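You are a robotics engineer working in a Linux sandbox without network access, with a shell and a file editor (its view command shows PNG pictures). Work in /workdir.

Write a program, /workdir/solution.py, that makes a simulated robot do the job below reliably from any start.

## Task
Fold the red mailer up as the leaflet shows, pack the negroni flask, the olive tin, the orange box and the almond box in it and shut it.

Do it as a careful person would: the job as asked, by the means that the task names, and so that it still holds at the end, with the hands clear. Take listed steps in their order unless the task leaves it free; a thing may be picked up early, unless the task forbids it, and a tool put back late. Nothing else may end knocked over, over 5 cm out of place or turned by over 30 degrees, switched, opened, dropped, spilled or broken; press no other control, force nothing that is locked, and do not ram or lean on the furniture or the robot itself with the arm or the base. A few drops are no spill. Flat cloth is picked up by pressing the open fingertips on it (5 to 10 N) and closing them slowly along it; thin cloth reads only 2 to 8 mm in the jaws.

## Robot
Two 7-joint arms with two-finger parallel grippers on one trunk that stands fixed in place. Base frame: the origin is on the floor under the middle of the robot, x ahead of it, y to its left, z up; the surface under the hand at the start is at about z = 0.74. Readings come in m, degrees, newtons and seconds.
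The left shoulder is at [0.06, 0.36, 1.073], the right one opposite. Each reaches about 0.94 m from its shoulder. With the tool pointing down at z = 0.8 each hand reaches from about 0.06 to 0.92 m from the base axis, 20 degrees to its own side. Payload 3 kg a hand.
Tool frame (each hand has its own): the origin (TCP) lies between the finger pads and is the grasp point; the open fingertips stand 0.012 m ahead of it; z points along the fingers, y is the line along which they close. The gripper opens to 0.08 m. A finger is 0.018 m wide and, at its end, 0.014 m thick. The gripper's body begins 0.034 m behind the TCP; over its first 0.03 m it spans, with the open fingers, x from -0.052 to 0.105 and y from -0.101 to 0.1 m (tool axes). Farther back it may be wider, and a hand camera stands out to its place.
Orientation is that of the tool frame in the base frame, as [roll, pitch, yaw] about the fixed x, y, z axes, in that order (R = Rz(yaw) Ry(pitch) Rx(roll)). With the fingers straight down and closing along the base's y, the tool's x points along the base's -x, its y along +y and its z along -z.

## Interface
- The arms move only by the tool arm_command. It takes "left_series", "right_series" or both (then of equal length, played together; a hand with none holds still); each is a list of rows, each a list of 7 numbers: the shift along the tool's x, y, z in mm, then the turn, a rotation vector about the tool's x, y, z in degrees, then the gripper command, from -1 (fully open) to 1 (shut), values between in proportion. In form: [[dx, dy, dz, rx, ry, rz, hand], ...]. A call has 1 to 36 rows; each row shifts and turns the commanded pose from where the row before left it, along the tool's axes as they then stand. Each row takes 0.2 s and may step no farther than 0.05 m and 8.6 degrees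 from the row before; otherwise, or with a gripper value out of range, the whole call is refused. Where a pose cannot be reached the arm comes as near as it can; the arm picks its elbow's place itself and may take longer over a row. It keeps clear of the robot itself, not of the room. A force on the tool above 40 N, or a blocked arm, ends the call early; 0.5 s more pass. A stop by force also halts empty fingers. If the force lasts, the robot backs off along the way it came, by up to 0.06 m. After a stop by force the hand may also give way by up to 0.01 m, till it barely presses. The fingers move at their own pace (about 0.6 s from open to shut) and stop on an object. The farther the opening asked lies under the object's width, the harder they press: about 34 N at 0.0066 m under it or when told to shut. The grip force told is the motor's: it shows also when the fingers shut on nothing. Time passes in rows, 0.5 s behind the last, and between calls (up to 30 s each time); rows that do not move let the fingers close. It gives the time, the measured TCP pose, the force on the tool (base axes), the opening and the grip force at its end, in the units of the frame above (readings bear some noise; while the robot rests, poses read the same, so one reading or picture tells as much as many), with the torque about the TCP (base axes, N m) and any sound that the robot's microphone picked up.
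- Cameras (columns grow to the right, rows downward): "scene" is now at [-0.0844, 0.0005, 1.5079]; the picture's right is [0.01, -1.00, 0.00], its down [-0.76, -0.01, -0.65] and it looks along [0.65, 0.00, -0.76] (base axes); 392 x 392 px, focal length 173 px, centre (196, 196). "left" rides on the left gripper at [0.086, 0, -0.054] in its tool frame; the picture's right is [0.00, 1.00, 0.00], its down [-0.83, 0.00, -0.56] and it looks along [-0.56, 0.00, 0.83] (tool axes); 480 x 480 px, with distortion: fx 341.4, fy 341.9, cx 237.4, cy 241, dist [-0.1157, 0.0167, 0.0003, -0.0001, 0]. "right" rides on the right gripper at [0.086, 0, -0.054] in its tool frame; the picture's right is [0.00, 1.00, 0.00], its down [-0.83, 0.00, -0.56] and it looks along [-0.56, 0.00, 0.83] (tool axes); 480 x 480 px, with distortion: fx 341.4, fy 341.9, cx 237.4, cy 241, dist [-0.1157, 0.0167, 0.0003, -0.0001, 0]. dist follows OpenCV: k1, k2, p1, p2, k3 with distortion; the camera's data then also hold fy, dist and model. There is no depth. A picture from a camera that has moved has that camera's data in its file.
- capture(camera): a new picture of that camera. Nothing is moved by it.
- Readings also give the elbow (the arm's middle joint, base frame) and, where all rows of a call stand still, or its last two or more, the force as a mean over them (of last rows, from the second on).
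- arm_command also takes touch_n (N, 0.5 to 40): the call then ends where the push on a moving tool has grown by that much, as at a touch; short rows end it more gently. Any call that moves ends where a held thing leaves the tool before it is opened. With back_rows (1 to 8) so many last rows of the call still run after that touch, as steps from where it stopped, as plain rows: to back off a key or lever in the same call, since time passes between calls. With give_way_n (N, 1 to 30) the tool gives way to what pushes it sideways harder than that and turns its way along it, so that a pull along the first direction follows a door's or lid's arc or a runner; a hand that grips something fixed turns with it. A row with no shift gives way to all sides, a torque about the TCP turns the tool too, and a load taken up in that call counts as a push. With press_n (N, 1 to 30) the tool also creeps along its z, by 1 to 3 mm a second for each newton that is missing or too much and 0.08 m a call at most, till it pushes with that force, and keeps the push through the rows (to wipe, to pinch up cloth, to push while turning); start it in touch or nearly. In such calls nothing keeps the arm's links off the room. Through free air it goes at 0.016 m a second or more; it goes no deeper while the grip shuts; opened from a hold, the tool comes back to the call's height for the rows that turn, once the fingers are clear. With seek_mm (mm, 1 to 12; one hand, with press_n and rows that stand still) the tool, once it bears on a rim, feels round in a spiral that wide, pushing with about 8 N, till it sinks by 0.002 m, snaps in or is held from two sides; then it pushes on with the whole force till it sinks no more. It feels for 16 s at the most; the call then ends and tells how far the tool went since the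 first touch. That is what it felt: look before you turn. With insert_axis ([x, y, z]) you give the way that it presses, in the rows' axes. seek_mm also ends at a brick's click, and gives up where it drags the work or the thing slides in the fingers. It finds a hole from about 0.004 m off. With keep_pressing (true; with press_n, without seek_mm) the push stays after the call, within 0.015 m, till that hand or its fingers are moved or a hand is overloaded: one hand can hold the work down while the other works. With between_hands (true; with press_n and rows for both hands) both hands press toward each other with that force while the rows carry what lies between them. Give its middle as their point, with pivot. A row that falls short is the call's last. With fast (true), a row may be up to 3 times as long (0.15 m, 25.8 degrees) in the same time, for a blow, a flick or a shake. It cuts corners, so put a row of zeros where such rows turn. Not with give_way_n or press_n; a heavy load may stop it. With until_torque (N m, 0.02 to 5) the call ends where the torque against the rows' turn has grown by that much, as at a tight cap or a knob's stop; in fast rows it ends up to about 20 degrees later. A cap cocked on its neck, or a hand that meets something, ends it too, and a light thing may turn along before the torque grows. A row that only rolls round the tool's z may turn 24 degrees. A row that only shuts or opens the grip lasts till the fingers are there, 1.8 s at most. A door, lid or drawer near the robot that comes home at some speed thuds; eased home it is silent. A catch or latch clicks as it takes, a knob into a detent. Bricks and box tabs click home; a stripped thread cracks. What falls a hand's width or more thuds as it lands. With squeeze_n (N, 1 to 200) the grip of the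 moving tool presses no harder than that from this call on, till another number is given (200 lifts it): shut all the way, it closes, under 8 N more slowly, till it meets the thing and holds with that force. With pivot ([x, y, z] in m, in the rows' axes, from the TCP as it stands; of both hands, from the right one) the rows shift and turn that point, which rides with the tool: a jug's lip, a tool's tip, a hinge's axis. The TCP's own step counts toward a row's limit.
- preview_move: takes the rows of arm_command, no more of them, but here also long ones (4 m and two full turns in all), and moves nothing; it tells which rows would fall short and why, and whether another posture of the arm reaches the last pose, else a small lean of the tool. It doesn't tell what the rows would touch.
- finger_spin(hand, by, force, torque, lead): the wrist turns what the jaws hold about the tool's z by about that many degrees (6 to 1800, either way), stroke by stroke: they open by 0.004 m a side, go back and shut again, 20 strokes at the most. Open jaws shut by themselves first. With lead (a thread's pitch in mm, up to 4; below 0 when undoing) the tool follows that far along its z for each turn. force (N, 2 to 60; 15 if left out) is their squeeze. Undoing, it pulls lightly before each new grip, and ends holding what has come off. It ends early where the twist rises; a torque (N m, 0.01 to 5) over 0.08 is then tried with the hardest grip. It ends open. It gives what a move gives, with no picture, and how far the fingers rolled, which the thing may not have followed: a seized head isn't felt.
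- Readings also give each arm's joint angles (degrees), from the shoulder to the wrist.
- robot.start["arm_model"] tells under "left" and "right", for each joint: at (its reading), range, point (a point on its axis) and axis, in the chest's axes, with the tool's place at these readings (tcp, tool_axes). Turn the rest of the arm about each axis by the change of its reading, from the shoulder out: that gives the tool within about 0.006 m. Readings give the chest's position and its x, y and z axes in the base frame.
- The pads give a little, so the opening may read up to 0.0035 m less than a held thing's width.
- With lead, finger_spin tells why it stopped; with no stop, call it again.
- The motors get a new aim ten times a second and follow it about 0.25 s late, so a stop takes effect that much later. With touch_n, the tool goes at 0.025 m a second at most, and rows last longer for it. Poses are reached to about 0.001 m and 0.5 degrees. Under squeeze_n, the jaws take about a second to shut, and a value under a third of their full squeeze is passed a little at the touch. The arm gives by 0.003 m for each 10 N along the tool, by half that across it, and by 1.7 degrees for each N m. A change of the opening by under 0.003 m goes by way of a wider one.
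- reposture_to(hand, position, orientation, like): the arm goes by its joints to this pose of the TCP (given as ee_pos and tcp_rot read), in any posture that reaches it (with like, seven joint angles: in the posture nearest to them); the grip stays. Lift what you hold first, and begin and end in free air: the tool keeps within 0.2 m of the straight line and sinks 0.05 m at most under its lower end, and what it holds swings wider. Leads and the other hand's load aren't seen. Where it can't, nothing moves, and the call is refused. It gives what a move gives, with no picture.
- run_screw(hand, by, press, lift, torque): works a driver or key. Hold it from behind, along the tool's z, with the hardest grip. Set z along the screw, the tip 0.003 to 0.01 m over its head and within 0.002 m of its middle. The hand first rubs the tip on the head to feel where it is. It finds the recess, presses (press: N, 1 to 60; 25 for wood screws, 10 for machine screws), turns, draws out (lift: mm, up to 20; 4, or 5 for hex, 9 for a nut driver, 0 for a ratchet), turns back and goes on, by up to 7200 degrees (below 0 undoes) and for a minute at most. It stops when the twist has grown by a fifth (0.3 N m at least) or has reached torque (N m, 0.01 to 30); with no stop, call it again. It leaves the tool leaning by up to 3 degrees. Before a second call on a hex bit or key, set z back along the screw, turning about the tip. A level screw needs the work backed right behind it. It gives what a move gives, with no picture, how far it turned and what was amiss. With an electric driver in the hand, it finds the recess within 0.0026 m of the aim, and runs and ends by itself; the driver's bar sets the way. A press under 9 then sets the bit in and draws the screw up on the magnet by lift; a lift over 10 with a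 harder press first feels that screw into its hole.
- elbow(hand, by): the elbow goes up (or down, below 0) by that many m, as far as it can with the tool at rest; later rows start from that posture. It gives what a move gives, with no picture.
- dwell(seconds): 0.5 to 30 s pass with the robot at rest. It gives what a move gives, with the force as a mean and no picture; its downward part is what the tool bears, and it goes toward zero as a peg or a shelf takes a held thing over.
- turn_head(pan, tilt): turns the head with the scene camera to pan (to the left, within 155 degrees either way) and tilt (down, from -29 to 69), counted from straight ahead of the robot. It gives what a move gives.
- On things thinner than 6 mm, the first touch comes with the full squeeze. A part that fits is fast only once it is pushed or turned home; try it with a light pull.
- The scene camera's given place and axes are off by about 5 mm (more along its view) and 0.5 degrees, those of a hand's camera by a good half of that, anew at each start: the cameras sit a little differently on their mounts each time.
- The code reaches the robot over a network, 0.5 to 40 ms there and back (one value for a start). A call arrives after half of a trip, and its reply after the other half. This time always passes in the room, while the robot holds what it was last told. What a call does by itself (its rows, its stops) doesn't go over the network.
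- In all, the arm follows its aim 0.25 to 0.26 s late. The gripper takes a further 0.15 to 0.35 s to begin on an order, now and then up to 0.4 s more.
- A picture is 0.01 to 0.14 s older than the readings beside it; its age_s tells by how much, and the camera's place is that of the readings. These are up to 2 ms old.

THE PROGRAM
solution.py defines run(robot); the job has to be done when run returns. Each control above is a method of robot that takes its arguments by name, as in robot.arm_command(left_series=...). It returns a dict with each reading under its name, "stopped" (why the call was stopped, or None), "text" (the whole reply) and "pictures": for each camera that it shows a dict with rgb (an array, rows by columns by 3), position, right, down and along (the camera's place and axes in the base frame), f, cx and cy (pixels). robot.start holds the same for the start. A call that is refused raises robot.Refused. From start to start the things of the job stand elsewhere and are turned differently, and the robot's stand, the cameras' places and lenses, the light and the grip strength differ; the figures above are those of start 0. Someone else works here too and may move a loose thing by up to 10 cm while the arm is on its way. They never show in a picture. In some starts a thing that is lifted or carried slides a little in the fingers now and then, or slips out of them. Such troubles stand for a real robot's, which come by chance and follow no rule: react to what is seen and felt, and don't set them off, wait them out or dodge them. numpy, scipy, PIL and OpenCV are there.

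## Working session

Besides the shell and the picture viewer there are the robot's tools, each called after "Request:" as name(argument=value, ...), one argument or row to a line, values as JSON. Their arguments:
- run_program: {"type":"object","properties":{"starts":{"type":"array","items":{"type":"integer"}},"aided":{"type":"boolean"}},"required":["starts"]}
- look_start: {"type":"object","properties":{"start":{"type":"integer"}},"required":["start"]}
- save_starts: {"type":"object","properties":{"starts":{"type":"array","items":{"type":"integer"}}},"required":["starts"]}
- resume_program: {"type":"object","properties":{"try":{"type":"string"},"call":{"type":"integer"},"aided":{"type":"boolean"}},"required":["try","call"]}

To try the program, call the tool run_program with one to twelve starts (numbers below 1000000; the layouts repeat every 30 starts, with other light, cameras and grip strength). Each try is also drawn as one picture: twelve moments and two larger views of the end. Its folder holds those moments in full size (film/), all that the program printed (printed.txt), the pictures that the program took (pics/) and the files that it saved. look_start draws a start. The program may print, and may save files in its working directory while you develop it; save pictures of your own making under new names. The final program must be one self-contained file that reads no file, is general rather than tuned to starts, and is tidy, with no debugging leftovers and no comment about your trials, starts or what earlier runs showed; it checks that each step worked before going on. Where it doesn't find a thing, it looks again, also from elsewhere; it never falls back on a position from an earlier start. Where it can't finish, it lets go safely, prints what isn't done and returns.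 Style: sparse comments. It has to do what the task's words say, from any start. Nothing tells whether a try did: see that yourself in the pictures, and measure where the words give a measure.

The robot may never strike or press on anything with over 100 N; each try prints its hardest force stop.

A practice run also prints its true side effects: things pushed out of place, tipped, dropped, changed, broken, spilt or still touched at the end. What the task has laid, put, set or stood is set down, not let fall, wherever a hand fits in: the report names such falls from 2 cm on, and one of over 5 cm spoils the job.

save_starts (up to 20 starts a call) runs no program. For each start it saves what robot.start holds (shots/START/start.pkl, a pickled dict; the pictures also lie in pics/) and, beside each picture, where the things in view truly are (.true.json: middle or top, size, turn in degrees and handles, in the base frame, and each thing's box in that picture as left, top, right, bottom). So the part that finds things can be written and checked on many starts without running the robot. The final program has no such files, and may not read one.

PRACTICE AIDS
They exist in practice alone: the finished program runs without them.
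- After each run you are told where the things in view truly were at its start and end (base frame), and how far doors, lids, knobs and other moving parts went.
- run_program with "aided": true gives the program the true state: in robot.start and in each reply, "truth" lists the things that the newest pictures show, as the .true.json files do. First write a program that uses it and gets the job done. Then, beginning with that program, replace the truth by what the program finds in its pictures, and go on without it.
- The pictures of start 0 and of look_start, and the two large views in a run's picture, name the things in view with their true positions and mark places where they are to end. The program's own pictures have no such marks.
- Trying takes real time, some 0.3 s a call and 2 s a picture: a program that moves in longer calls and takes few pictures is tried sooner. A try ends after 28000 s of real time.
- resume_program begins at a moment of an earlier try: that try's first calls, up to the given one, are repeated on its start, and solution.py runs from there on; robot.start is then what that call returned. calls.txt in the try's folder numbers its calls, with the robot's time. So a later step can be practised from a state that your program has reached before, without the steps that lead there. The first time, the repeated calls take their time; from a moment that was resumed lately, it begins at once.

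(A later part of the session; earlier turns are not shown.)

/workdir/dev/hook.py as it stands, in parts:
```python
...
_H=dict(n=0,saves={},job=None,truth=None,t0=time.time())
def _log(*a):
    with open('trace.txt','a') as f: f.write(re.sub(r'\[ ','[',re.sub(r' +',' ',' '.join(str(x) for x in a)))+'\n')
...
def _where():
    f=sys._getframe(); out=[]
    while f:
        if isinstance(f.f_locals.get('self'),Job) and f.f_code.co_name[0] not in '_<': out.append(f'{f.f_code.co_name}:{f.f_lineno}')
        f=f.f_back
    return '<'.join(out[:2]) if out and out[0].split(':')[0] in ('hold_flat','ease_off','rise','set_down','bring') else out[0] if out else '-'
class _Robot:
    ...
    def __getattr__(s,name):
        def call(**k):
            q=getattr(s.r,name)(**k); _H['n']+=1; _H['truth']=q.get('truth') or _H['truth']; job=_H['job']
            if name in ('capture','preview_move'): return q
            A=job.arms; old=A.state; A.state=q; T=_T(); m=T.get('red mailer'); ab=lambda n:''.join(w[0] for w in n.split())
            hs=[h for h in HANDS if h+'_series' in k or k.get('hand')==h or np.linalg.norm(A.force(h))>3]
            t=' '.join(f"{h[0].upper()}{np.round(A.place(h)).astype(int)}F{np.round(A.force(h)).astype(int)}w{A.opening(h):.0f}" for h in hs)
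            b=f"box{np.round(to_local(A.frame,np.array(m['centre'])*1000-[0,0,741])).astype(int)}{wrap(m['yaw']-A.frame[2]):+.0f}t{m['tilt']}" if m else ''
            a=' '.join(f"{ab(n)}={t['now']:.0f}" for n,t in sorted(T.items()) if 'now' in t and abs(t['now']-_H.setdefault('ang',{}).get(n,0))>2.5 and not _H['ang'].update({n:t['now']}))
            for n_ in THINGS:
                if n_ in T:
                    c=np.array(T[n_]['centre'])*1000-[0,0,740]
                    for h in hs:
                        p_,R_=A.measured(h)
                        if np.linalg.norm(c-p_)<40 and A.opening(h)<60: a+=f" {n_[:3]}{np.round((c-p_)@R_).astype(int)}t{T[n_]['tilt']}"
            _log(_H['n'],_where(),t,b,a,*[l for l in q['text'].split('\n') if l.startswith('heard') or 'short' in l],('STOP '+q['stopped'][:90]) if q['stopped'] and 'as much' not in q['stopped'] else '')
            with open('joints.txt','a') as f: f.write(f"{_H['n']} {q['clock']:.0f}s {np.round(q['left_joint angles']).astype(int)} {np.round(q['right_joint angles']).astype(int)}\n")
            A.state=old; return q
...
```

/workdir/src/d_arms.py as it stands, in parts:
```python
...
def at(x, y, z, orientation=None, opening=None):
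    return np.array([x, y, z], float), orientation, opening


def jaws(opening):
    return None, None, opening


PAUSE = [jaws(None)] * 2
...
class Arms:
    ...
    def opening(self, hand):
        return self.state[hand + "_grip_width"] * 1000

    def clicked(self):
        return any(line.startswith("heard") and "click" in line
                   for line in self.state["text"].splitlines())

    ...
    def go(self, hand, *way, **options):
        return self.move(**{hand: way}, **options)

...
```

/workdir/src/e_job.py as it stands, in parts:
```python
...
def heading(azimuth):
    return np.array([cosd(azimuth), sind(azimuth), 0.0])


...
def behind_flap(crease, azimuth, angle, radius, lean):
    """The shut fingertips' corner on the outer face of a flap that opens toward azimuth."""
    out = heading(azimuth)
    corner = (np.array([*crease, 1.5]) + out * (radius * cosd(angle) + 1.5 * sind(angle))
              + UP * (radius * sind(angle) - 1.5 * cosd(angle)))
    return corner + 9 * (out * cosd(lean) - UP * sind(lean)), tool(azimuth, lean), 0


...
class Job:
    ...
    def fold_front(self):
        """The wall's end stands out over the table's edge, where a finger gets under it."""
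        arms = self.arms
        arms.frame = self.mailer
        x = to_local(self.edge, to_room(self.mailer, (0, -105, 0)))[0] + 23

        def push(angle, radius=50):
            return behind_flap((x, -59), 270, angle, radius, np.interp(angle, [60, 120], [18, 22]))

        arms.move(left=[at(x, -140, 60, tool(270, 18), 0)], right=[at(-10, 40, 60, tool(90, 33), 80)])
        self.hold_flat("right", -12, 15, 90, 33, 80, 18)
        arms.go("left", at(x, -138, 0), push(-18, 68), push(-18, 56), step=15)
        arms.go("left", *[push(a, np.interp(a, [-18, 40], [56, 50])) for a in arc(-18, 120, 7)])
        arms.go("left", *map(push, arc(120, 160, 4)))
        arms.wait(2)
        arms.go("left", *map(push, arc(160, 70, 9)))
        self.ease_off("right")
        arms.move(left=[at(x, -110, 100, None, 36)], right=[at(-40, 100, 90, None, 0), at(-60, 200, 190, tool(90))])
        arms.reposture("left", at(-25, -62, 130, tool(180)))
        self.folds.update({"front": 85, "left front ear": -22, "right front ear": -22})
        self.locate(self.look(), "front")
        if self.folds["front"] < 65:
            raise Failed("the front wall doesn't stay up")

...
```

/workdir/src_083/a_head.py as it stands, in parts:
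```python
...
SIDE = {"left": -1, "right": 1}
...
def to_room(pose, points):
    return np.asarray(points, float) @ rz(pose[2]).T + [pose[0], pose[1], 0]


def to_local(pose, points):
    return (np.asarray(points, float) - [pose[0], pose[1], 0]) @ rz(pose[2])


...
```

```bash
cd /workdir && python3 - <<'E'
p='src/e_job.py'; s=open(p).read()
s=s.replace('''        x = to_local(self.edge, to_room(self.mailer, (0, -105, 0)))[0] + 23

        def push(angle, radius=50):
            return behind_flap((x, -59), 270, angle, radius, np.interp(angle, [60, 120], [18, 22]))
''','''        x = to_local(self.edge, to_room(self.mailer, (0, -125, 0)))[0] + 31

        def push(angle, radius=50):
            crease = np.interp(angle, [15, 70], [x, 70]), -59
            return behind_flap(crease, 270, angle, radius, np.interp(angle, [60, 120], [18, 22]))
''')
open(p,'w').write(s)
p='dev/hook.py'; s=open(p).read()
s=s.replace("            _log(_H['n'],_where(),t,b,a,","""            if _where().startswith('seat') and all(hs[-1 if 'right_series' in k else 0]+n in T for n in (' outer wall',' wall top',' inner wall')):
                h=hs[-1 if 'right_series' in k else 0]; o,tp,i=[T[h+n]['now'] for n in (' outer wall',' wall top',' inner wall')]
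                tab=np.array([98.3,1.5,0])+59.2*heading(o)+6.5*heading(o+tp)+60*heading(o+tp+i)
                a+=f" <{o} {tp} {i} tab {tab[0]:.2f} {tab[1]:.2f} w{A.opening(h):.2f} g{q[h+'_grasp_force']:.0f} fw{T.get('front wall',{}).get('now')} bw{T.get('back wall',{}).get('now')}>"
            _log(_H['n'],_where(),t,b,a,""")
open(p,'w').write(s)
E
cat > dev/x2.py <<'E'
def seat_tabs(self,hand):
    arms,x=self.arms,95*SIDE[hand]
    self.robot.capture(camera='scene')
    for F in (3,5,7,10,15,22,200):
        arms.go(hand,at(x,-5,23,None,0),*PAUSE*5,step=2,squeeze_n=F)
        if arms.clicked(): return True
        if F==200: arms.go(hand,*PAUSE*2,squeeze_n=5); arms.go(hand,*PAUSE*2,squeeze_n=2)
        arms.go(hand,jaws(18),*PAUSE*2,squeeze_n=200)
    for F in (7,10,15):
        arms.go(hand,at(x,-5,23,None,0),*PAUSE*5,step=2,squeeze_n=F)
        for z in (16,13,10,6):
            arms.go(hand,at(x,-5,z),*PAUSE,step=2)
            if arms.clicked(): return True
        arms.go(hand,at(x,-5,23),step=3)
    return False
Job.seat_tabs=seat_tabs
E
EXP=dev/x2.py dev/b 5
```

```text
(no output)
```

Request:
run_program(
  starts=[125,137],
  aided=true,
)

```text
start 125: the program ran to its end; ended at 372 s after 227 calls; force stops 0; side effects: none; picture: runs/087_start125/film.png
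truly, at the start (base frame, m): red mailer middle [0.53, -0.036, 0.741], turned 153.0 degrees; negroni flask middle [0.469, 0.287, 0.749], turned 148.0 degrees; red mailer inside top [0.528, -0.039, 0.743], turned 153.0 degrees; olive tin middle [0.678, 0.28, 0.749], turned 39.0 degrees; orange box middle [0.753, -0.289, 0.749], turned 155.0 degrees; almond box middle [0.47, -0.42, 0.75], turned 77.0 degrees; red mailer left lid wing middle [0.546, -0.243, 0.741], turned to 0.0 degrees (shut 90.0, open 0.0); red mailer lid middle [0.45, -0.192, 0.741], turned to -0.0 degrees (shut 90.0, open 0.0); red mailer left back ear middle [0.598, -0.169, 0.741], turned to 0.0 degrees (shut 90.0, open 0.0); red mailer tuck flap middle [0.412, -0.266, 0.741], turned to -0.0 degrees (shut 90.0, open 0.0); red mailer back wall middle [0.49, -0.115, 0.741], turned to -0.0 degrees (shut 90.0, open 0.0); red mailer front wall middle [0.57, 0.043, 0.741], turned to 0.0 degrees (shut 90.0, open 0.0); red mailer right front ear middle [0.462, 0.097, 0.741], turned to -0.0 degrees (shut 90.0, open 0.0); red mailer right lid wing middle [0.353, -0.143, 0.741], turned to 0.0 degrees (shut 90.0, open 0.0); red mailer left outer wall middle [0.644, -0.094, 0.741], turned to -0.0 degrees (shut 90.0, open 0.0); red mailer left wall top middle [0.673, -0.109, 0.741], turned to 0.0 degrees (shut 90.0, open 0.0)
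truly, at the end (base frame, m): red mailer middle [0.589, -0.001, 0.741], turned -86.0 degrees; negroni flask middle [0.545, 0.455, 0.749], turned -180.0 degrees; red mailer inside top [0.593, -0.001, 0.743], turned -86.0 degrees; olive tin middle [0.673, 0.455, 0.749], turned 0.0 degrees; red mailer right lid wing middle [0.668, -0.104, 0.858], turned to 0.2 degrees (shut 90.0, open 0.0); red mailer right inner wall middle [0.597, -0.106, 0.8], turned to 63.4 degrees (shut 90.0, open 0.0); red mailer tuck flap middle [0.668, 0.005, 0.94], turned to 0.7 degrees (shut 90.0, open 0.0); red mailer right wall top middle [0.599, -0.136, 0.791], turned to 53.4 degrees (shut 90.0, open 0.0); red mailer lid middle [0.66, 0.004, 0.857], turned to 1.2 degrees (shut 90.0, open 0.0); red mailer right front ear middle [0.561, -0.102, 0.772], turned to 82.6 degrees (shut 90.0, open 0.0); red mailer right outer wall middle [0.598, -0.118, 0.764], turned to 50.6 degrees (shut 90.0, open 0.0); red mailer left lid wing middle [0.653, 0.113, 0.858], turned to -2.4 degrees (shut 90.0, open 0.0); red mailer front wall middle [0.528, -0.005, 0.771], turned to 84.9 degrees (shut 90.0, open 0.0); red mailer back wall middle [0.652, 0.004, 0.771], turned to 83.5 degrees (shut 90.0, open 0.0); red mailer left back ear middle [0.647, 0.124, 0.769], turned to -8.3 degrees (shut 90.0, open 0.0); red mailer left inner wall middle [0.576, 0.192, 0.743], turned to 0.9 degrees (shut 90.0, open 0.0)
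truly, parts that move: red mailer left lid wing turns from 90 (shut) to 0 (open) degrees: 0 at the start, -15.8 to 1.6 on the way, -2.4 at the end; red mailer lid turns from 90 (shut) to 0 (open) degrees: -0 at the start, -3.7 to 12.4 on the way, 1.2 at the end; red mailer left back ear turns from 90 (shut) to 0 (open) degrees: 0 at the start, -27.6 to 0.2 on the way, -8.3 at the end; red mailer tuck flap turns from 90 (shut) to 0 (open) degrees: -0 at the start, -0 to 3.3 on the way, 0.7 at the end; red mailer back wall turns from 90 (shut) to 0 (open) degrees: -0 at the start, -0.2 to 148.6 on the way, 83.5 at the end; red mailer front wall turns from 90 (shut) to 0 (open) degrees: 0 at the start, 0 to 156.4 on the way, 84.9 at the end; red mailer right front ear turns from 90 (shut) to 0 (open) degrees: -0 at the start, -60.3 to 151.7 on the way, 82.6 at the end; red mailer right lid wing turns from 90 (shut) to 0 (open) degrees: 0 at the start, 0 to 0.3 on the way, 0.2 at the end
FAILED fold the right side the tabs don't click into their slots

start 137: the program ran to its end; ended at 360 s after 208 calls; force stops 0; side effects: none; picture: runs/087_start137/film.png
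truly, at the start (base frame, m): red mailer middle [0.614, -0.158, 0.741], turned -89.0 degrees; negroni flask middle [0.583, 0.148, 0.749], turned 19.0 degrees; red mailer inside top [0.618, -0.158, 0.743], turned -89.0 degrees; olive tin middle [0.763, 0.081, 0.749], turned 68.0 degrees; orange box middle [0.796, -0.448, 0.749], turned -156.0 degrees; almond box middle [0.692, -0.44, 0.75], turned 15.0 degrees; red mailer left inner wall middle [0.61, 0.035, 0.741], turned to 0.0 degrees (shut 90.0, open 0.0); red mailer left front ear middle [0.525, -0.039, 0.741], turned to -0.0 degrees (shut 90.0, open 0.0); red mailer left wall top middle [0.611, 0.003, 0.741], turned to 0.0 degrees (shut 90.0, open 0.0); red mailer left outer wall middle [0.612, -0.03, 0.741], turned to -0.0 degrees (shut 90.0, open 0.0); red mailer right front ear middle [0.53, -0.281, 0.741], turned to -0.0 degrees (shut 90.0, open 0.0); red mailer left back ear middle [0.699, -0.035, 0.741], turned to 0.0 degrees (shut 90.0, open 0.0); red mailer right wall top middle [0.618, -0.319, 0.741], turned to 0.0 degrees (shut 90.0, open 0.0); red mailer right inner wall middle [0.618, -0.351, 0.741], turned to 0.0 degrees (shut 90.0, open 0.0); red mailer right outer wall middle [0.617, -0.286, 0.741], turned to -0.0 degrees (shut 90.0, open 0.0); red mailer front wall middle [0.526, -0.16, 0.741], turned to 0.0 degrees (shut 90.0, open 0.0)
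truly, at the end (base frame, m): red mailer middle [0.594, -0.008, 0.741], turned -90.0 degrees; negroni flask middle [0.551, 0.453, 0.749], turned 0.0 degrees; red mailer inside top [0.598, -0.008, 0.743], turned -90.0 degrees; olive tin middle [0.685, 0.455, 0.749], turned -180.0 degrees; orange box middle [0.796, -0.448, 0.749], turned -156.0 degrees; almond box middle [0.692, -0.44, 0.75], turned 15.0 degrees; red mailer left lid wing middle [0.65, 0.1, 0.859], turned to 1.5 degrees (shut 90.0, open 0.0); red mailer right lid wing middle [0.65, -0.117, 0.859], turned to 0.2 degrees (shut 90.0, open 0.0); red mailer tuck flap middle [0.647, -0.009, 0.941], turned to 0.7 degrees (shut 90.0, open 0.0); red mailer right wall top middle [0.593, -0.104, 0.801], turned to 79.2 degrees (shut 90.0, open 0.0); red mailer left front ear middle [0.523, 0.111, 0.768], turned to -20.9 degrees (shut 90.0, open 0.0); red mailer right front ear middle [0.557, -0.103, 0.772], turned to 89.5 degrees (shut 90.0, open 0.0); red mailer right inner wall middle [0.593, -0.1, 0.773], turned to 100.0 degrees (shut 90.0, open 0.0); red mailer right outer wall middle [0.593, -0.107, 0.771], turned to 89.6 degrees (shut 90.0, open 0.0); red mailer lid middle [0.65, -0.009, 0.858], turned to 1.2 degrees (shut 90.0, open 0.0); red mailer left outer wall middle [0.594, 0.12, 0.742], turned to 0.0 degrees (shut 90.0, open 0.0)
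truly, parts that move: red mailer left inner wall turns from 90 (shut) to 0 (open) degrees: 0 at the start, 0 to 1 on the way, 0.6 at the end; red mailer left front ear turns from 90 (shut) to 0 (open) degrees: -0 at the start, -51.1 to 0.1 on the way, -20.9 at the end; red mailer left wall top turns from 90 (shut) to 0 (open) degrees: 0 at the start, -0.1 to 2.3 on the way, 0.9 at the end; red mailer left outer wall turns from 90 (shut) to 0 (open) degrees: -0 at the start, -1.5 to 2.5 on the way, 0 at the end; red mailer right front ear turns from 90 (shut) to 0 (open) degrees: -0 at the start, -51.1 to 151 on the way, 89.5 at the end; red mailer left back ear turns from 90 (shut) to 0 (open) degrees: 0 at the start, -31.1 to 0.3 on the way, -9.3 at the end; red mailer right wall top turns from 90 (shut) to 0 (open) degrees: 0 at the start, -1.6 to 89 on the way, 79.2 at the end; red mailer right inner wall turns from 90 (shut) to 0 (open) degrees: 0 at the start, -1.2 to 110.8 on the way, 100 at the end
```

```bash
cd /workdir; for d in runs/087*; do grep "seat_tabs" $d/trace.txt | sed 's/seat_tabs:[0-9]* //; s/box\[\([-0-9 ]*\)\][^<]*/b\1 /' | cut -c1-150; grep "fold_front" $d/trace.txt | grep -v hold_flat | sed -n 2,5p | cut -c1-140; done
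```

```text
183 R[92 -6 24]F[-2 0 5]w22 b3 0 0 <89.0 97.6 63.0 tab 71.96 3.71 w22.50 g4 fw85.9 bw91.3> 
184 R[92 -6 25]F[1 0 3]w20 b2 0 0 <89.0 90.9 72.2 tab 74.39 3.61 w20.40 g11 fw85.9 bw91.3> 
185 R[92 -6 25]F[2 0 3]w21 b2 0 0 <89.0 90.8 72.3 tab 74.39 3.62 w20.80 g6 fw85.9 bw91.3> 
186 R[93 -6 25]F[2 0 4]w20 b2 0 0 <89.2 88.8 74.8 tab 74.89 3.60 w20.00 g12 fw85.9 bw91.3> 
187 R[93 -6 25]F[1 -1 3]w20 b2 0 0 <89.2 88.7 75.0 tab 74.99 3.58 w20.00 g9 fw85.9 bw91.3> 
188 R[93 -6 25]F[1 0 3]w20 b2 0 0 <89.1 87.8 76.4 tab 75.50 3.57 w19.60 g10 fw85.9 bw91.3> 
189 R[93 -6 25]F[1 -1 4]w20 b2 0 0 <89.1 87.5 76.8 tab 75.60 3.58 w19.80 g9 fw85.9 bw91.3> 
190 R[93 -6 25]F[1 0 3]w20 b2 0 0 <89.1 87.3 77.1 tab 75.70 3.57 w19.70 g10 fw85.9 bw91.3> 
191 R[93 -6 25]F[0 -1 2]w19 b2 0 0 <89.7 84.1 80.9 tab 76.32 3.53 w18.90 g14 fw85.9 bw91.3> 
192 R[93 -6 24]F[0 -1 2]w15 b0 1 1 <89.7 74.8 95.4 tab 81.82 3.37 w15.40 g18 fw85.7 bw91.3> 
193 R[93 -6 25]F[1 -1 3]w9 b-2 1 1 <90.0 69.5 110.6 tab 92.32 2.98 w9.40 g24 fw85.5 bw91.3> 
194 R[92 -6 24]F[0 0 2]w32 b2 0 1 <88.1 73.5 83.6 tab 68.93 8.25 w31.70 g0 fw85.4 bw91.3> 
195 R[93 -6 25]F[1 1 1]w9 b-2 2 2 <90.1 68.0 112.0 tab 92.27 3.12 w9.20 g27 fw85.3 bw91.4> 
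196 R[93 -6 25]F[0 0 2]w9 b-3 2 2 <90.1 68.1 111.9 tab 92.27 3.11 w9.30 g5 fw85.3 bw91.4> 
197 R[93 -6 25]F[1 -1 3]w9 b-3 2 2 <90.1 68.3 111.7 tab 92.26 3.09 w9.30 g3 fw85.3 bw91.4> 
198 R[93 -6 24]F[0 0 0]w16 b0 0 1 <89.2 74.1 96.5 tab 82.28 3.51 w16.10 g2 fw85.2 bw91.4> 
199 R[96 -5 23]F[0 0 3]w15 b3 1 0 <89.3 73.2 99.1 tab 84.06 3.29 w15.00 g5 fw85.2 bw91.3> 
200 R[96 -5 19]F[-1 0 9]w15 b3 2 0 <89.3 72.8 99.9 tab 84.49 3.28 w15.10 g6 fw85.2 bw91.3> 
201 R[96 -4 18]F[1 -3 14]w15 b3 2 0 <89.3 72.7 100.0 tab 84.49 3.29 w15.30 g6 fw85.2 bw91.3> 
202 R[96 -4 18]F[3 -7 18]w15 b3 2 0 <89.3 72.8 100.0 tab 84.59 3.26 w15.30 g7 fw85.2 bw91.3> 
203 R[96 -4 18]F[3 -9 30]w15 b3 2 0 <89.3 72.9 99.9 tab 84.59 3.25 w15.30 g6 fw85.2 bw91.3> 
204 R[95 -6 22]F[1 -1 -2]w15 b2 1 3 <89.4 72.4 100.4 tab 84.60 3.28 w14.90 g6 fw85.2 bw91.3> 
205 R[95 -6 21]F[1 -1 0]w10 b0 2 2 <89.9 69.2 109.6 tab 90.97 3.03 w9.60 g10 fw85.2 bw91.4> 
206 R[95 -5 18]F[-1 -2 6]w9 b0 3 1 <90.0 69.5 110.6 tab 92.32 2.98 w9.40 g8 fw85.2 bw91.4> 
207 R[95 -4 18]F[1 -6 17]w9 b0 3 1 <90.0 69.5 110.5 tab 92.21 2.98 w9.40 g8 fw85.2 bw91.4> 
208 R[95 -4 18]F[-1 -4 19]w9 b0 3 1 <89.9 69.8 110.2 tab 92.20 2.96 w9.40 g8 fw85.2 bw91.4> 
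209 R[95 -4 18]F[0 -10 30]w9 b0 3 1 <89.9 70.6 109.5 tab 92.28 2.87 w9.40 g8 fw85.2 bw91.4> 
210 R[95 -4 20]F[0 -1 0]w9 b0 3 2 <89.9 70.2 109.8 tab 92.19 2.91 w9.40 g8 fw85.2 bw91.4> 
211 R[95 -5 20]F[2 -2 -1]w9 b1 2 2 <89.9 69.8 110.2 tab 92.20 2.96 w9.00 g15 fw85.2 bw91.4> 
212 R[96 -4 18]F[-1 -1 6]w9 b1 3 0 <90.0 69.7 110.3 tab 92.20 2.96 w9.00 g16 fw85.2 bw91.4> 
213 R[96 -4 18]F[5 -4 14]w9 b1 4 0 <90.0 69.8 110.3 tab 92.30 2.94 w9.00 g16 fw85.2 bw91.4> 
214 R[96 -4 18]F[2 -3 21]w9 b1 4 0 <90.0 69.8 110.2 tab 92.20 2.94 w9.00 g16 fw85.2 bw91.4> 
215 R[96 -3 18]F[4 -6 29]w9 b1 4 0 <89.9 70.1 109.9 tab 92.19 2.92 w9.00 g16 fw85.2 bw91.4> 
216 R[96 -5 22]F[0 -1 0]w9 b1 2 4 <89.9 70.0 110.0 tab 92.19 2.93 w9.00 g16 fw85.2 bw91.4> 
95 fold_front:987 L[78 -123 -19]F[-1 0 0]w0 R[-12 14 8]F[3 -3 17]w80 box[-1 -1 0]+0t0 
96 fold_front:988 L[70 -43 43]F[0 -3 2]w0 R[-13 16 8]F[1 0 19]w80 box[-2 1 0]+0t0 fw=119 
97 fold_front:989 L[69 -22 23]F[4 -9 18]w0 R[-13 16 8]F[-2 1 16]w80 box[-2 1 0]+0t0 fw=152 lfe=-43 rfe=-43 
98 fold_front:990 L[69 -20 20]F[0 -5 11]w0 R[-13 17 8]F[-1 2 18]w80 box[-2 1 0]+0t0 fw=156 lfe=-63 rfe=-60 
174 R[96 -5 22]F[0 0 0]w19 b5 0 0 <88.9 82.5 84.5 tab 78.39 3.47 w19.40 g2 fw84.1 bw89.4> 
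175 R[96 -5 22]F[1 0 3]w19 b5 0 0 <88.9 82.4 84.5 tab 78.29 3.51 w18.90 g4 fw84.1 bw89.3> 
176 R[96 -5 22]F[1 0 2]w19 b5 0 0 <88.9 82.4 84.6 tab 78.39 3.48 w19.10 g4 fw84.1 bw89.3> 
177 R[96 -5 22]F[1 0 3]w19 b5 0 0 <88.9 82.3 84.7 tab 78.40 3.49 w19.10 g5 fw84.1 bw89.3> 
178 R[96 -5 22]F[0 0 1]w18 b5 0 1 <89.0 80.4 87.4 tab 79.24 3.47 w18.40 g6 fw84.1 bw89.2> 
179 R[96 -4 22]F[1 0 1]w18 b4 1 0 <89.0 73.0 96.0 tab 80.68 4.01 w18.10 g1 fw83.9 bw89.7> 
180 R[96 -5 23]F[3 -1 -1]w13 b2 1 1 <90.4 69.3 105.3 tab 86.56 3.18 w13.10 g8 fw83.8 bw90.9> 
181 R[95 -5 22]F[1 0 0]w18 b3 2 0 <89.0 70.7 97.7 tab 80.15 4.39 w18.20 g1 fw83.8 bw90.9> 
182 L[-124 74 129]F[-3 0 0]w0 R[96 -4 23]F[3 -1 0]w9 b1 2 1 <90.3 69.2 110.8 tab 92.22 2.98 w9.00 g15 fw83.7 bw90.8> 
183 R[95 -5 23]F[1 1 0]w17 b3 0 1 <89.1 72.9 96.9 tab 81.50 3.82 w17.30 g1 fw83.6 bw90.1> 
184 R[95 -5 24]F[-1 0 2]w9 b0 0 1 <90.0 70.3 109.8 tab 92.29 2.89 w9.40 g19 fw83.5 bw90.3> 
185 R[95 -5 23]F[1 0 0]w17 b3 0 1 <89.1 71.5 98.3 tab 81.55 3.97 w16.80 g1 fw83.5 bw89.9> 
186 R[95 -5 23]F[0 0 0]w9 b0 0 0 <90.0 69.7 110.4 tab 92.31 2.96 w9.20 g27 fw83.4 bw90.2> 
187 R[95 -5 23]F[0 1 0]w9 b0 0 1 <90.0 69.7 110.4 tab 92.31 2.96 w8.80 g6 fw83.4 bw90.2> 
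188 R[95 -5 23]F[1 0 1]w9 b0 0 0 <90.0 69.7 110.3 tab 92.20 2.96 w8.80 g3 fw83.4 bw90.2> 
189 R[95 -5 23]F[-1 -1 0]w16 b3 0 1 <89.2 72.6 98.5 tab 82.84 3.58 w16.10 g1 fw83.4 bw89.6> 
190 R[95 -5 24]F[0 0 0]w12 b1 -1 1 <90.0 69.3 106.6 tab 87.93 3.15 w11.90 g6 fw83.3 bw89.9> 
191 R[94 -5 19]F[2 -2 5]w10 b-1 -1 0 <90.0 69.2 109.5 tab 90.86 3.02 w10.10 g5 fw83.3 bw90.3> 
192 R[94 -5 18]F[2 -3 8]w10 b-1 0 0 <90.0 69.2 109.5 tab 90.86 3.02 w10.10 g5 fw83.3 bw90.3> 
193 R[94 -5 18]F[1 -4 15]w10 b-1 0 0 <89.9 69.4 109.3 tab 90.86 3.02 w10.10 g5 fw83.3 bw90.4> 
194 R[94 -4 18]F[3 -3 23]w10 b-1 0 0 <89.9 69.4 109.3 tab 90.86 3.02 w10.20 g5 fw83.3 bw90.4> 
195 R[96 -5 23]F[0 -1 0]w9 b1 -1 4 <90.0 70.0 110.0 tab 92.19 2.92 w9.20 g6 fw83.3 bw90.4> 
196 R[96 -5 23]F[0 0 -1]w9 b1 -1 4 <90.0 70.2 109.8 tab 92.18 2.90 w9.20 g11 fw83.3 bw90.4> 
197 R[95 -5 18]F[1 -1 4]w9 b-1 0 0 <90.0 71.1 109.0 tab 92.26 2.81 w9.20 g11 fw83.3 bw90.5> 
198 R[95 -5 18]F[3 -1 9]w9 b-1 0 0 <90.1 71.2 108.9 tab 92.25 2.78 w9.20 g11 fw83.3 bw90.5> 
199 R[95 -5 17]F[4 -4 14]w9 b-1 0 0 <90.2 74.6 105.6 tab 92.24 2.41 w9.20 g11 fw83.3 bw90.5> 
200 R[94 -4 17]F[6 -6 22]w9 b-1 0 1 <90.2 79.7 100.7 tab 92.32 1.84 w9.30 g11 fw83.6 bw90.5> heard: click, click 
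85 fold_front:987 L[76 -122 -19]F[0 1 0]w0 R[-13 15 8]F[1 -1 14]w80 box[-1 -1 0]-0t0 
86 fold_front:988 L[70 -46 45]F[-1 -2 2]w0 R[-13 16 8]F[2 2 14]w80 box[-1 0 0]-0t0 fw=116 
87 fold_front:989 L[69 -24 26]F[5 -6 17]w0 R[-14 16 8]F[0 2 15]w80 box[-2 0 0]-0t0 fw=148 lfe=-31 rfe=-31 
88 fold_front:990 L[70 -22 22]F[3 -1 9]w0 R[-14 16 8]F[1 1 15]w80 box[-2 0 0]-0t0 fw=153 lfe=-51 rfe=-51 
```

```bash
cd /workdir && wc -l src/*.py && cat src/a_head.py src/b_shapes.py
```

```text
   64 src/a_head.py
   73 src/b_shapes.py
  276 src/c_vision.py
  185 src/d_arms.py
  744 src/e_job.py
 1342 total
"""Folds the red mailer, packs the four things in it and shuts it.

Lengths are in mm, angles in degrees, heights count from the table top. A hand's
place is the point midway between its fingertips. A pose on the table is (x, y, yaw).
The mailer's own frame lies in the middle of its base, with Y toward the lid.
"""
import itertools
import re

import cv2
import numpy as np
from scipy.optimize import least_squares
from scipy.spatial.transform import Rotation

TABLE_Z = 740.0
HANDS = ("left", "right")
SIDE = {"left": -1, "right": 1}
ROOM = (0.0, 0.0, 0.0)


class Failed(Exception):
    pass


def sind(a):
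    return np.sin(np.radians(a))


def cosd(a):
    return np.cos(np.radians(a))


def wrap(a, half=180):
    return (a + half) % (2 * half) - half


def turning(vector):
    return Rotation.from_rotvec(np.radians(vector)).as_matrix()


def rx(a):
    return turning([a, 0, 0])


def ry(a):
    return turning([0, a, 0])


def rz(a):
    return turning([0, 0, a])


def to_room(pose, points):
    return np.asarray(points, float) @ rz(pose[2]).T + [pose[0], pose[1], 0]


def to_local(pose, points):
    return (np.asarray(points, float) - [pose[0], pose[1], 0]) @ rz(pose[2])


def arc(start, end, step):
    return np.linspace(start, end, int(abs(end - start) / step) + 2)[1:]


# ---------------------------------------------------------------- shapes

CARD = 3.0
MIDDLE = np.array([0.0, 55.0, 0.0])  # of the flat blank

# length, width, height
THINGS = {
    "negroni flask": (95, 44, 19),
    "olive tin": (70, 46, 19),
    "orange box": (70, 46, 18),
    "almond box": (68, 44, 20),
}


def rectangle(x0, x1, y0, y1):
    return [(x0, y0), (x1, y0), (x1, y1), (x0, y1)]


def mailer_panels():
    """name: (parent, a point of the crease, the way it extends from there, outline)"""
    tuck = [(81.5, 232), (81.5, 263), (79, 273), (71.5, 280.3), (61.5, 283)]
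    ear = [(95, 62), (148.6, 62), (148.6, 99), (125, 113.5), (95, 113.5)]
    wing = [(87, 119.5), (100, 123.7), (110, 131.3), (120, 142.7), (128, 154), (135.5, 168),
            (135.5, 207), (87, 224)]
    panels = {
        "base": (None, None, None, rectangle(-98.3, 98.3, -59, 59)),
        "front": ("base", (0, -59), (0, -1), rectangle(-95, 95, -117, -59)),
        "back": ("base", (0, 59), (0, 1), rectangle(-95, 95, 59, 117.7)),
        "lid": ("back", (0, 117.7), (0, 1), rectangle(-87, 87, 117.7, 232)),
        "tuck": ("lid", (0, 232), (0, 1), tuck + [(-x, y) for x, y in tuck[::-1]]),
    }
    for hand, m in SIDE.items():
        for name, parent, crease, outline in (
            ("front ear", "front", 95, [(x, -y) for x, y in ear]),
            ("back ear", "back", 95, ear),
            ("wing", "lid", 87, wing),
            ("outer", "base", 98.3, rectangle(98.3, 157.5, -59, 59)),
            ("top", hand + " outer", 157.5, rectangle(157.5, 164, -56, 56)),
            ("inner", hand + " top", 164, [(164, -56), (219.5, -52), (219.5, 52), (164, 56)]),
        ):
            panels[f"{hand} {name}"] = (parent, (m * crease, 0), (m, 0),
                                        [(m * x, y) for x, y in outline])
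    return panels


PANELS = mailer_panels()


def prism(outline, z0, z1):
    return np.array([(x, y, z) for z in (z0, z1) for x, y in outline], float)


def mailer_solids(pose, folds):
    placed, solids = {None: (rz(pose[2]), np.array([pose[0], pose[1], 0]))}, []
    for name, (parent, crease, way, outline) in PANELS.items():
        R, t = placed[parent]
        if folds.get(name):
            Q = turning(np.array([way[1], -way[0], 0]) * folds[name])
            c = np.array([*crease, CARD / 2])
            R, t = R @ Q, t + R @ (c - Q @ c)
        placed[name] = R, t
        solids.append(prism(outline, 0, CARD) @ R.T + t)
    return solids


def thing_corners(name):
    length, width, height = THINGS[name]
    if name != "negroni flask":
        return prism(rectangle(-length / 2, length / 2, -width / 2, width / 2), 0, height)
    return np.vstack([prism(rectangle(-length / 2, 27, -width / 2, width / 2), 2, height - 2),
                      prism(rectangle(35, length / 2, -7, 7), 5, height - 5)])
```

```bash
cd /workdir && cat src/d_arms.py
```

```text
# ---------------------------------------------------------------- arms

TIP = 12.0
REACH = 775
DOWN = np.diag([-1.0, 1.0, -1.0])
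UP = np.array([0.0, 0.0, 1.0])
OTHER = {"left": "right", "right": "left"}


def shoulder(hand):
    return np.array([60.0, -360.0 * SIDE[hand], 0.0])


def stretch(hand, station):
    """The wrist's distance from the shoulder."""
    place, R, _ = station
    return np.linalg.norm(place - 210 * R[:, 2] - shoulder(hand) - 333 * UP)


def tool(azimuth, lean=0, toward=None):
    """Fingers down and the camera out toward azimuth; the hand then leans that or another way."""
    toward = azimuth if toward is None else toward
    return rz(toward) @ ry(lean) @ rz(-toward) @ rz(azimuth + 180) @ DOWN


def at(x, y, z, orientation=None, opening=None):
    return np.array([x, y, z], float), orientation, opening


def jaws(opening):
    return None, None, opening


PAUSE = [jaws(None)] * 2


def lean_and_azimuth(hand, R):
    """Splits an orientation so that blending two of them keeps the wrist within its range."""
    axis = np.array([R[1, 2], -R[0, 2], 0])
    sine = np.linalg.norm(axis)
    lean = axis * np.degrees(np.arctan2(sine, -R[2, 2])) / max(sine, 1e-9)
    x = turning(-lean) @ R[:, 0]
    middle = 100 if hand == "left" else 260
    return np.array([*lean[:2], wrap(np.degrees(np.arctan2(x[1], x[0])) - middle) + middle])


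def row_between(start, end):
    (p0, R0, _), (p1, R1, opening) = start, end
    shift = R0.T @ (p1 - TIP * R1[:, 2] - p0 + TIP * R0[:, 2])
    turn = np.degrees(Rotation.from_matrix(R0.T @ R1).as_rotvec())
    return [float(v) for v in (*shift, *turn, np.clip(1 - opening / 40, -1, 1))]


def rows_along(start, path):
    return [row_between(a, b) for a, b in zip([start] + path, path)]


class Arms:
    """Moves the hands through stations (place, orientation, opening), given in self.frame."""

    def __init__(self, robot):
        self.robot, self.state, self.frame = robot, robot.start, ROOM
        self.aims = {hand: (*self.measured(hand), 80) for hand in HANDS}

    def measured(self, hand):
        R = Rotation.from_euler("xyz", self.state[hand + "_tcp_rot"], degrees=True).as_matrix()
        return np.array(self.state[hand + "_ee_pos"]) * 1000 - TABLE_Z * UP + TIP * R[:, 2], R

    def aim(self, hand):
        place, R, _ = self.aims[hand]
        return to_local(self.frame, place), rz(-self.frame[2]) @ R

    def place(self, hand):
        return to_local(self.frame, self.measured(hand)[0])

    def force(self, hand):
        return rz(-self.frame[2]) @ self.state[hand + "_contact_force"]

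    def opening(self, hand):
        return self.state[hand + "_grip_width"] * 1000

    def clicked(self):
        return any(line.startswith("heard") and "click" in line
                   for line in self.state["text"].splitlines())

    def unloaded(self, hand):
        """The measured pose, less how far the arm gives under its load."""
        place, R = self.measured(hand)
        return place - R @ ([0.15, 0.15, 0.3] * (R.T @ self.state[hand + "_contact_force"])), R

    def renew_aim(self, hand, loaded=True):
        self.aims[hand] = (*(self.unloaded(hand) if loaded else self.measured(hand)), self.aims[hand][2])

    def in_room(self, hand, way):
        place, R, opening = self.aims[hand]
        stations = []
        for new_place, new_R, new_opening in way:
            place = place if new_place is None else to_room(self.frame, new_place)
            R = R if new_R is None else rz(self.frame[2]) @ new_R
            opening = opening if new_opening is None else new_opening
            stations.append((place, R, opening))
        return stations

    def path(self, hand, stations, step, turn):
        path, start = [], self.aims[hand]
        for end in stations:
            a, b = lean_and_azimuth(hand, start[1]), lean_and_azimuth(hand, end[1])
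            fewest = max(np.linalg.norm(end[0] - start[0]) / step, np.linalg.norm(b - a) / turn)
            for n in itertools.count(max(1, int(np.ceil(fewest - 1e-3)))):
                blend = [(start[0] + (end[0] - start[0]) * t, a + (b - a) * t)
                         for t in np.arange(1, n + 1) / n]
                piece = [(p, turning([c[0], c[1], 0]) @ tool(c[2]), end[2]) for p, c in blend]
                sizes = np.linalg.norm(np.array(rows_along(start, piece))[:, :6].reshape(n, 2, 3), axis=2)
                if (sizes < [49.5, 8.5]).all():
                    break
            path += piece
            start = end
        return path

    def move(self, left=(), right=(), step=40, turn=8, carrying=False, **options):
        """Returns False where it ends early: at a touch, or when what it carries is lost."""
        ways = {hand: self.in_room(hand, way) for hand, way in zip(HANDS, (left, right)) if len(way)}
        moving = list(ways)
        while ways:
            paths = {hand: self.path(hand, way, step, turn) for hand, way in ways.items()}
            length = max(map(len, paths.values()))
            paths = {hand: path + path[-1:] * (length - len(path)) for hand, path in paths.items()}
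            done = min(length, 36)
            series = {hand + "_series": rows_along(self.aims[hand], path[:done])
                      for hand, path in paths.items()}
            self.state = self.robot.arm_command(**series, **options)
            self.aims.update({hand: path[done - 1] for hand, path in paths.items()})
            stopped = self.state["stopped"]
            if stopped:
                touched, lost = "as much as was asked" in stopped, "left the tool" in stopped
                for hand in paths if touched or lost else HANDS:
                    self.renew_aim(hand)
                if touched or (lost and carrying):
                    return False
                if not lost:
                    raise Failed(stopped)
                done = min(int(re.search(r"\d+", stopped)[0]), length - 1)
            ways = {hand: path[done:] for hand, path in paths.items() if path[done:]}
        for hand in moving:
            if "press_n" in options:
                self.renew_aim(hand)
            elif np.linalg.norm(self.unloaded(hand)[0] - self.aims[hand][0]) > 15:
                self.renew_aim(hand)
                raise Failed(f"the {hand} hand fell short of its aim")
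            elif (np.linalg.norm(self.force(hand)) < 1.6
                  and np.linalg.norm(self.state[hand + "_moment"]) < 0.08):
                self.renew_aim(hand, loaded=False)
        return True

    def go(self, hand, *way, **options):
        return self.move(**{hand: way}, **options)

    def shift(self, hand, x, y, z, **options):
        return self.go(hand, at(*(self.aim(hand)[0] + [x, y, z])), **options)

    def reposture(self, hand, station):
        """Goes there by the joints, into a posture with the elbow up and the wrist straight."""
        place, R, _ = self.in_room(hand, [station])[0]
        tcp = place - TIP * R[:, 2] + TABLE_Z * UP
        swing = -np.degrees(np.arctan2(*(tcp - shoulder(hand))[1::-1]))
        roll = np.clip(wrap(lean_and_azimuth(hand, R)[2] + swing - 135) - 45, -209, 119)
        self.state = self.robot.reposture_to(
            hand=hand, position=(tcp / 1000).tolist(),
            orientation=Rotation.from_matrix(R).as_euler("xyz", degrees=True).tolist(),
            like=[float(v) for v in (swing, 30, 0, 125, 0, 40, roll)])
        self.renew_aim(hand, loaded=False)
        if self.state["stopped"]:
            raise Failed(self.state["stopped"])

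    def bear_down(self, hand, force, most):
        """Lowers the hand, by most mm at the most, till it presses with that force."""
        while most > 0 and self.force(hand)[2] < force - 1:
            sink = np.clip((force - self.force(hand)[2]) / 3.2, 0.5, min(3, max(most, 0.5)))
            self.go(hand, at(*(self.aim(hand)[0] - sink * UP)), jaws(None))
            most -= sink

    def wait(self, seconds):
        self.state = self.robot.dwell(seconds=seconds)
```

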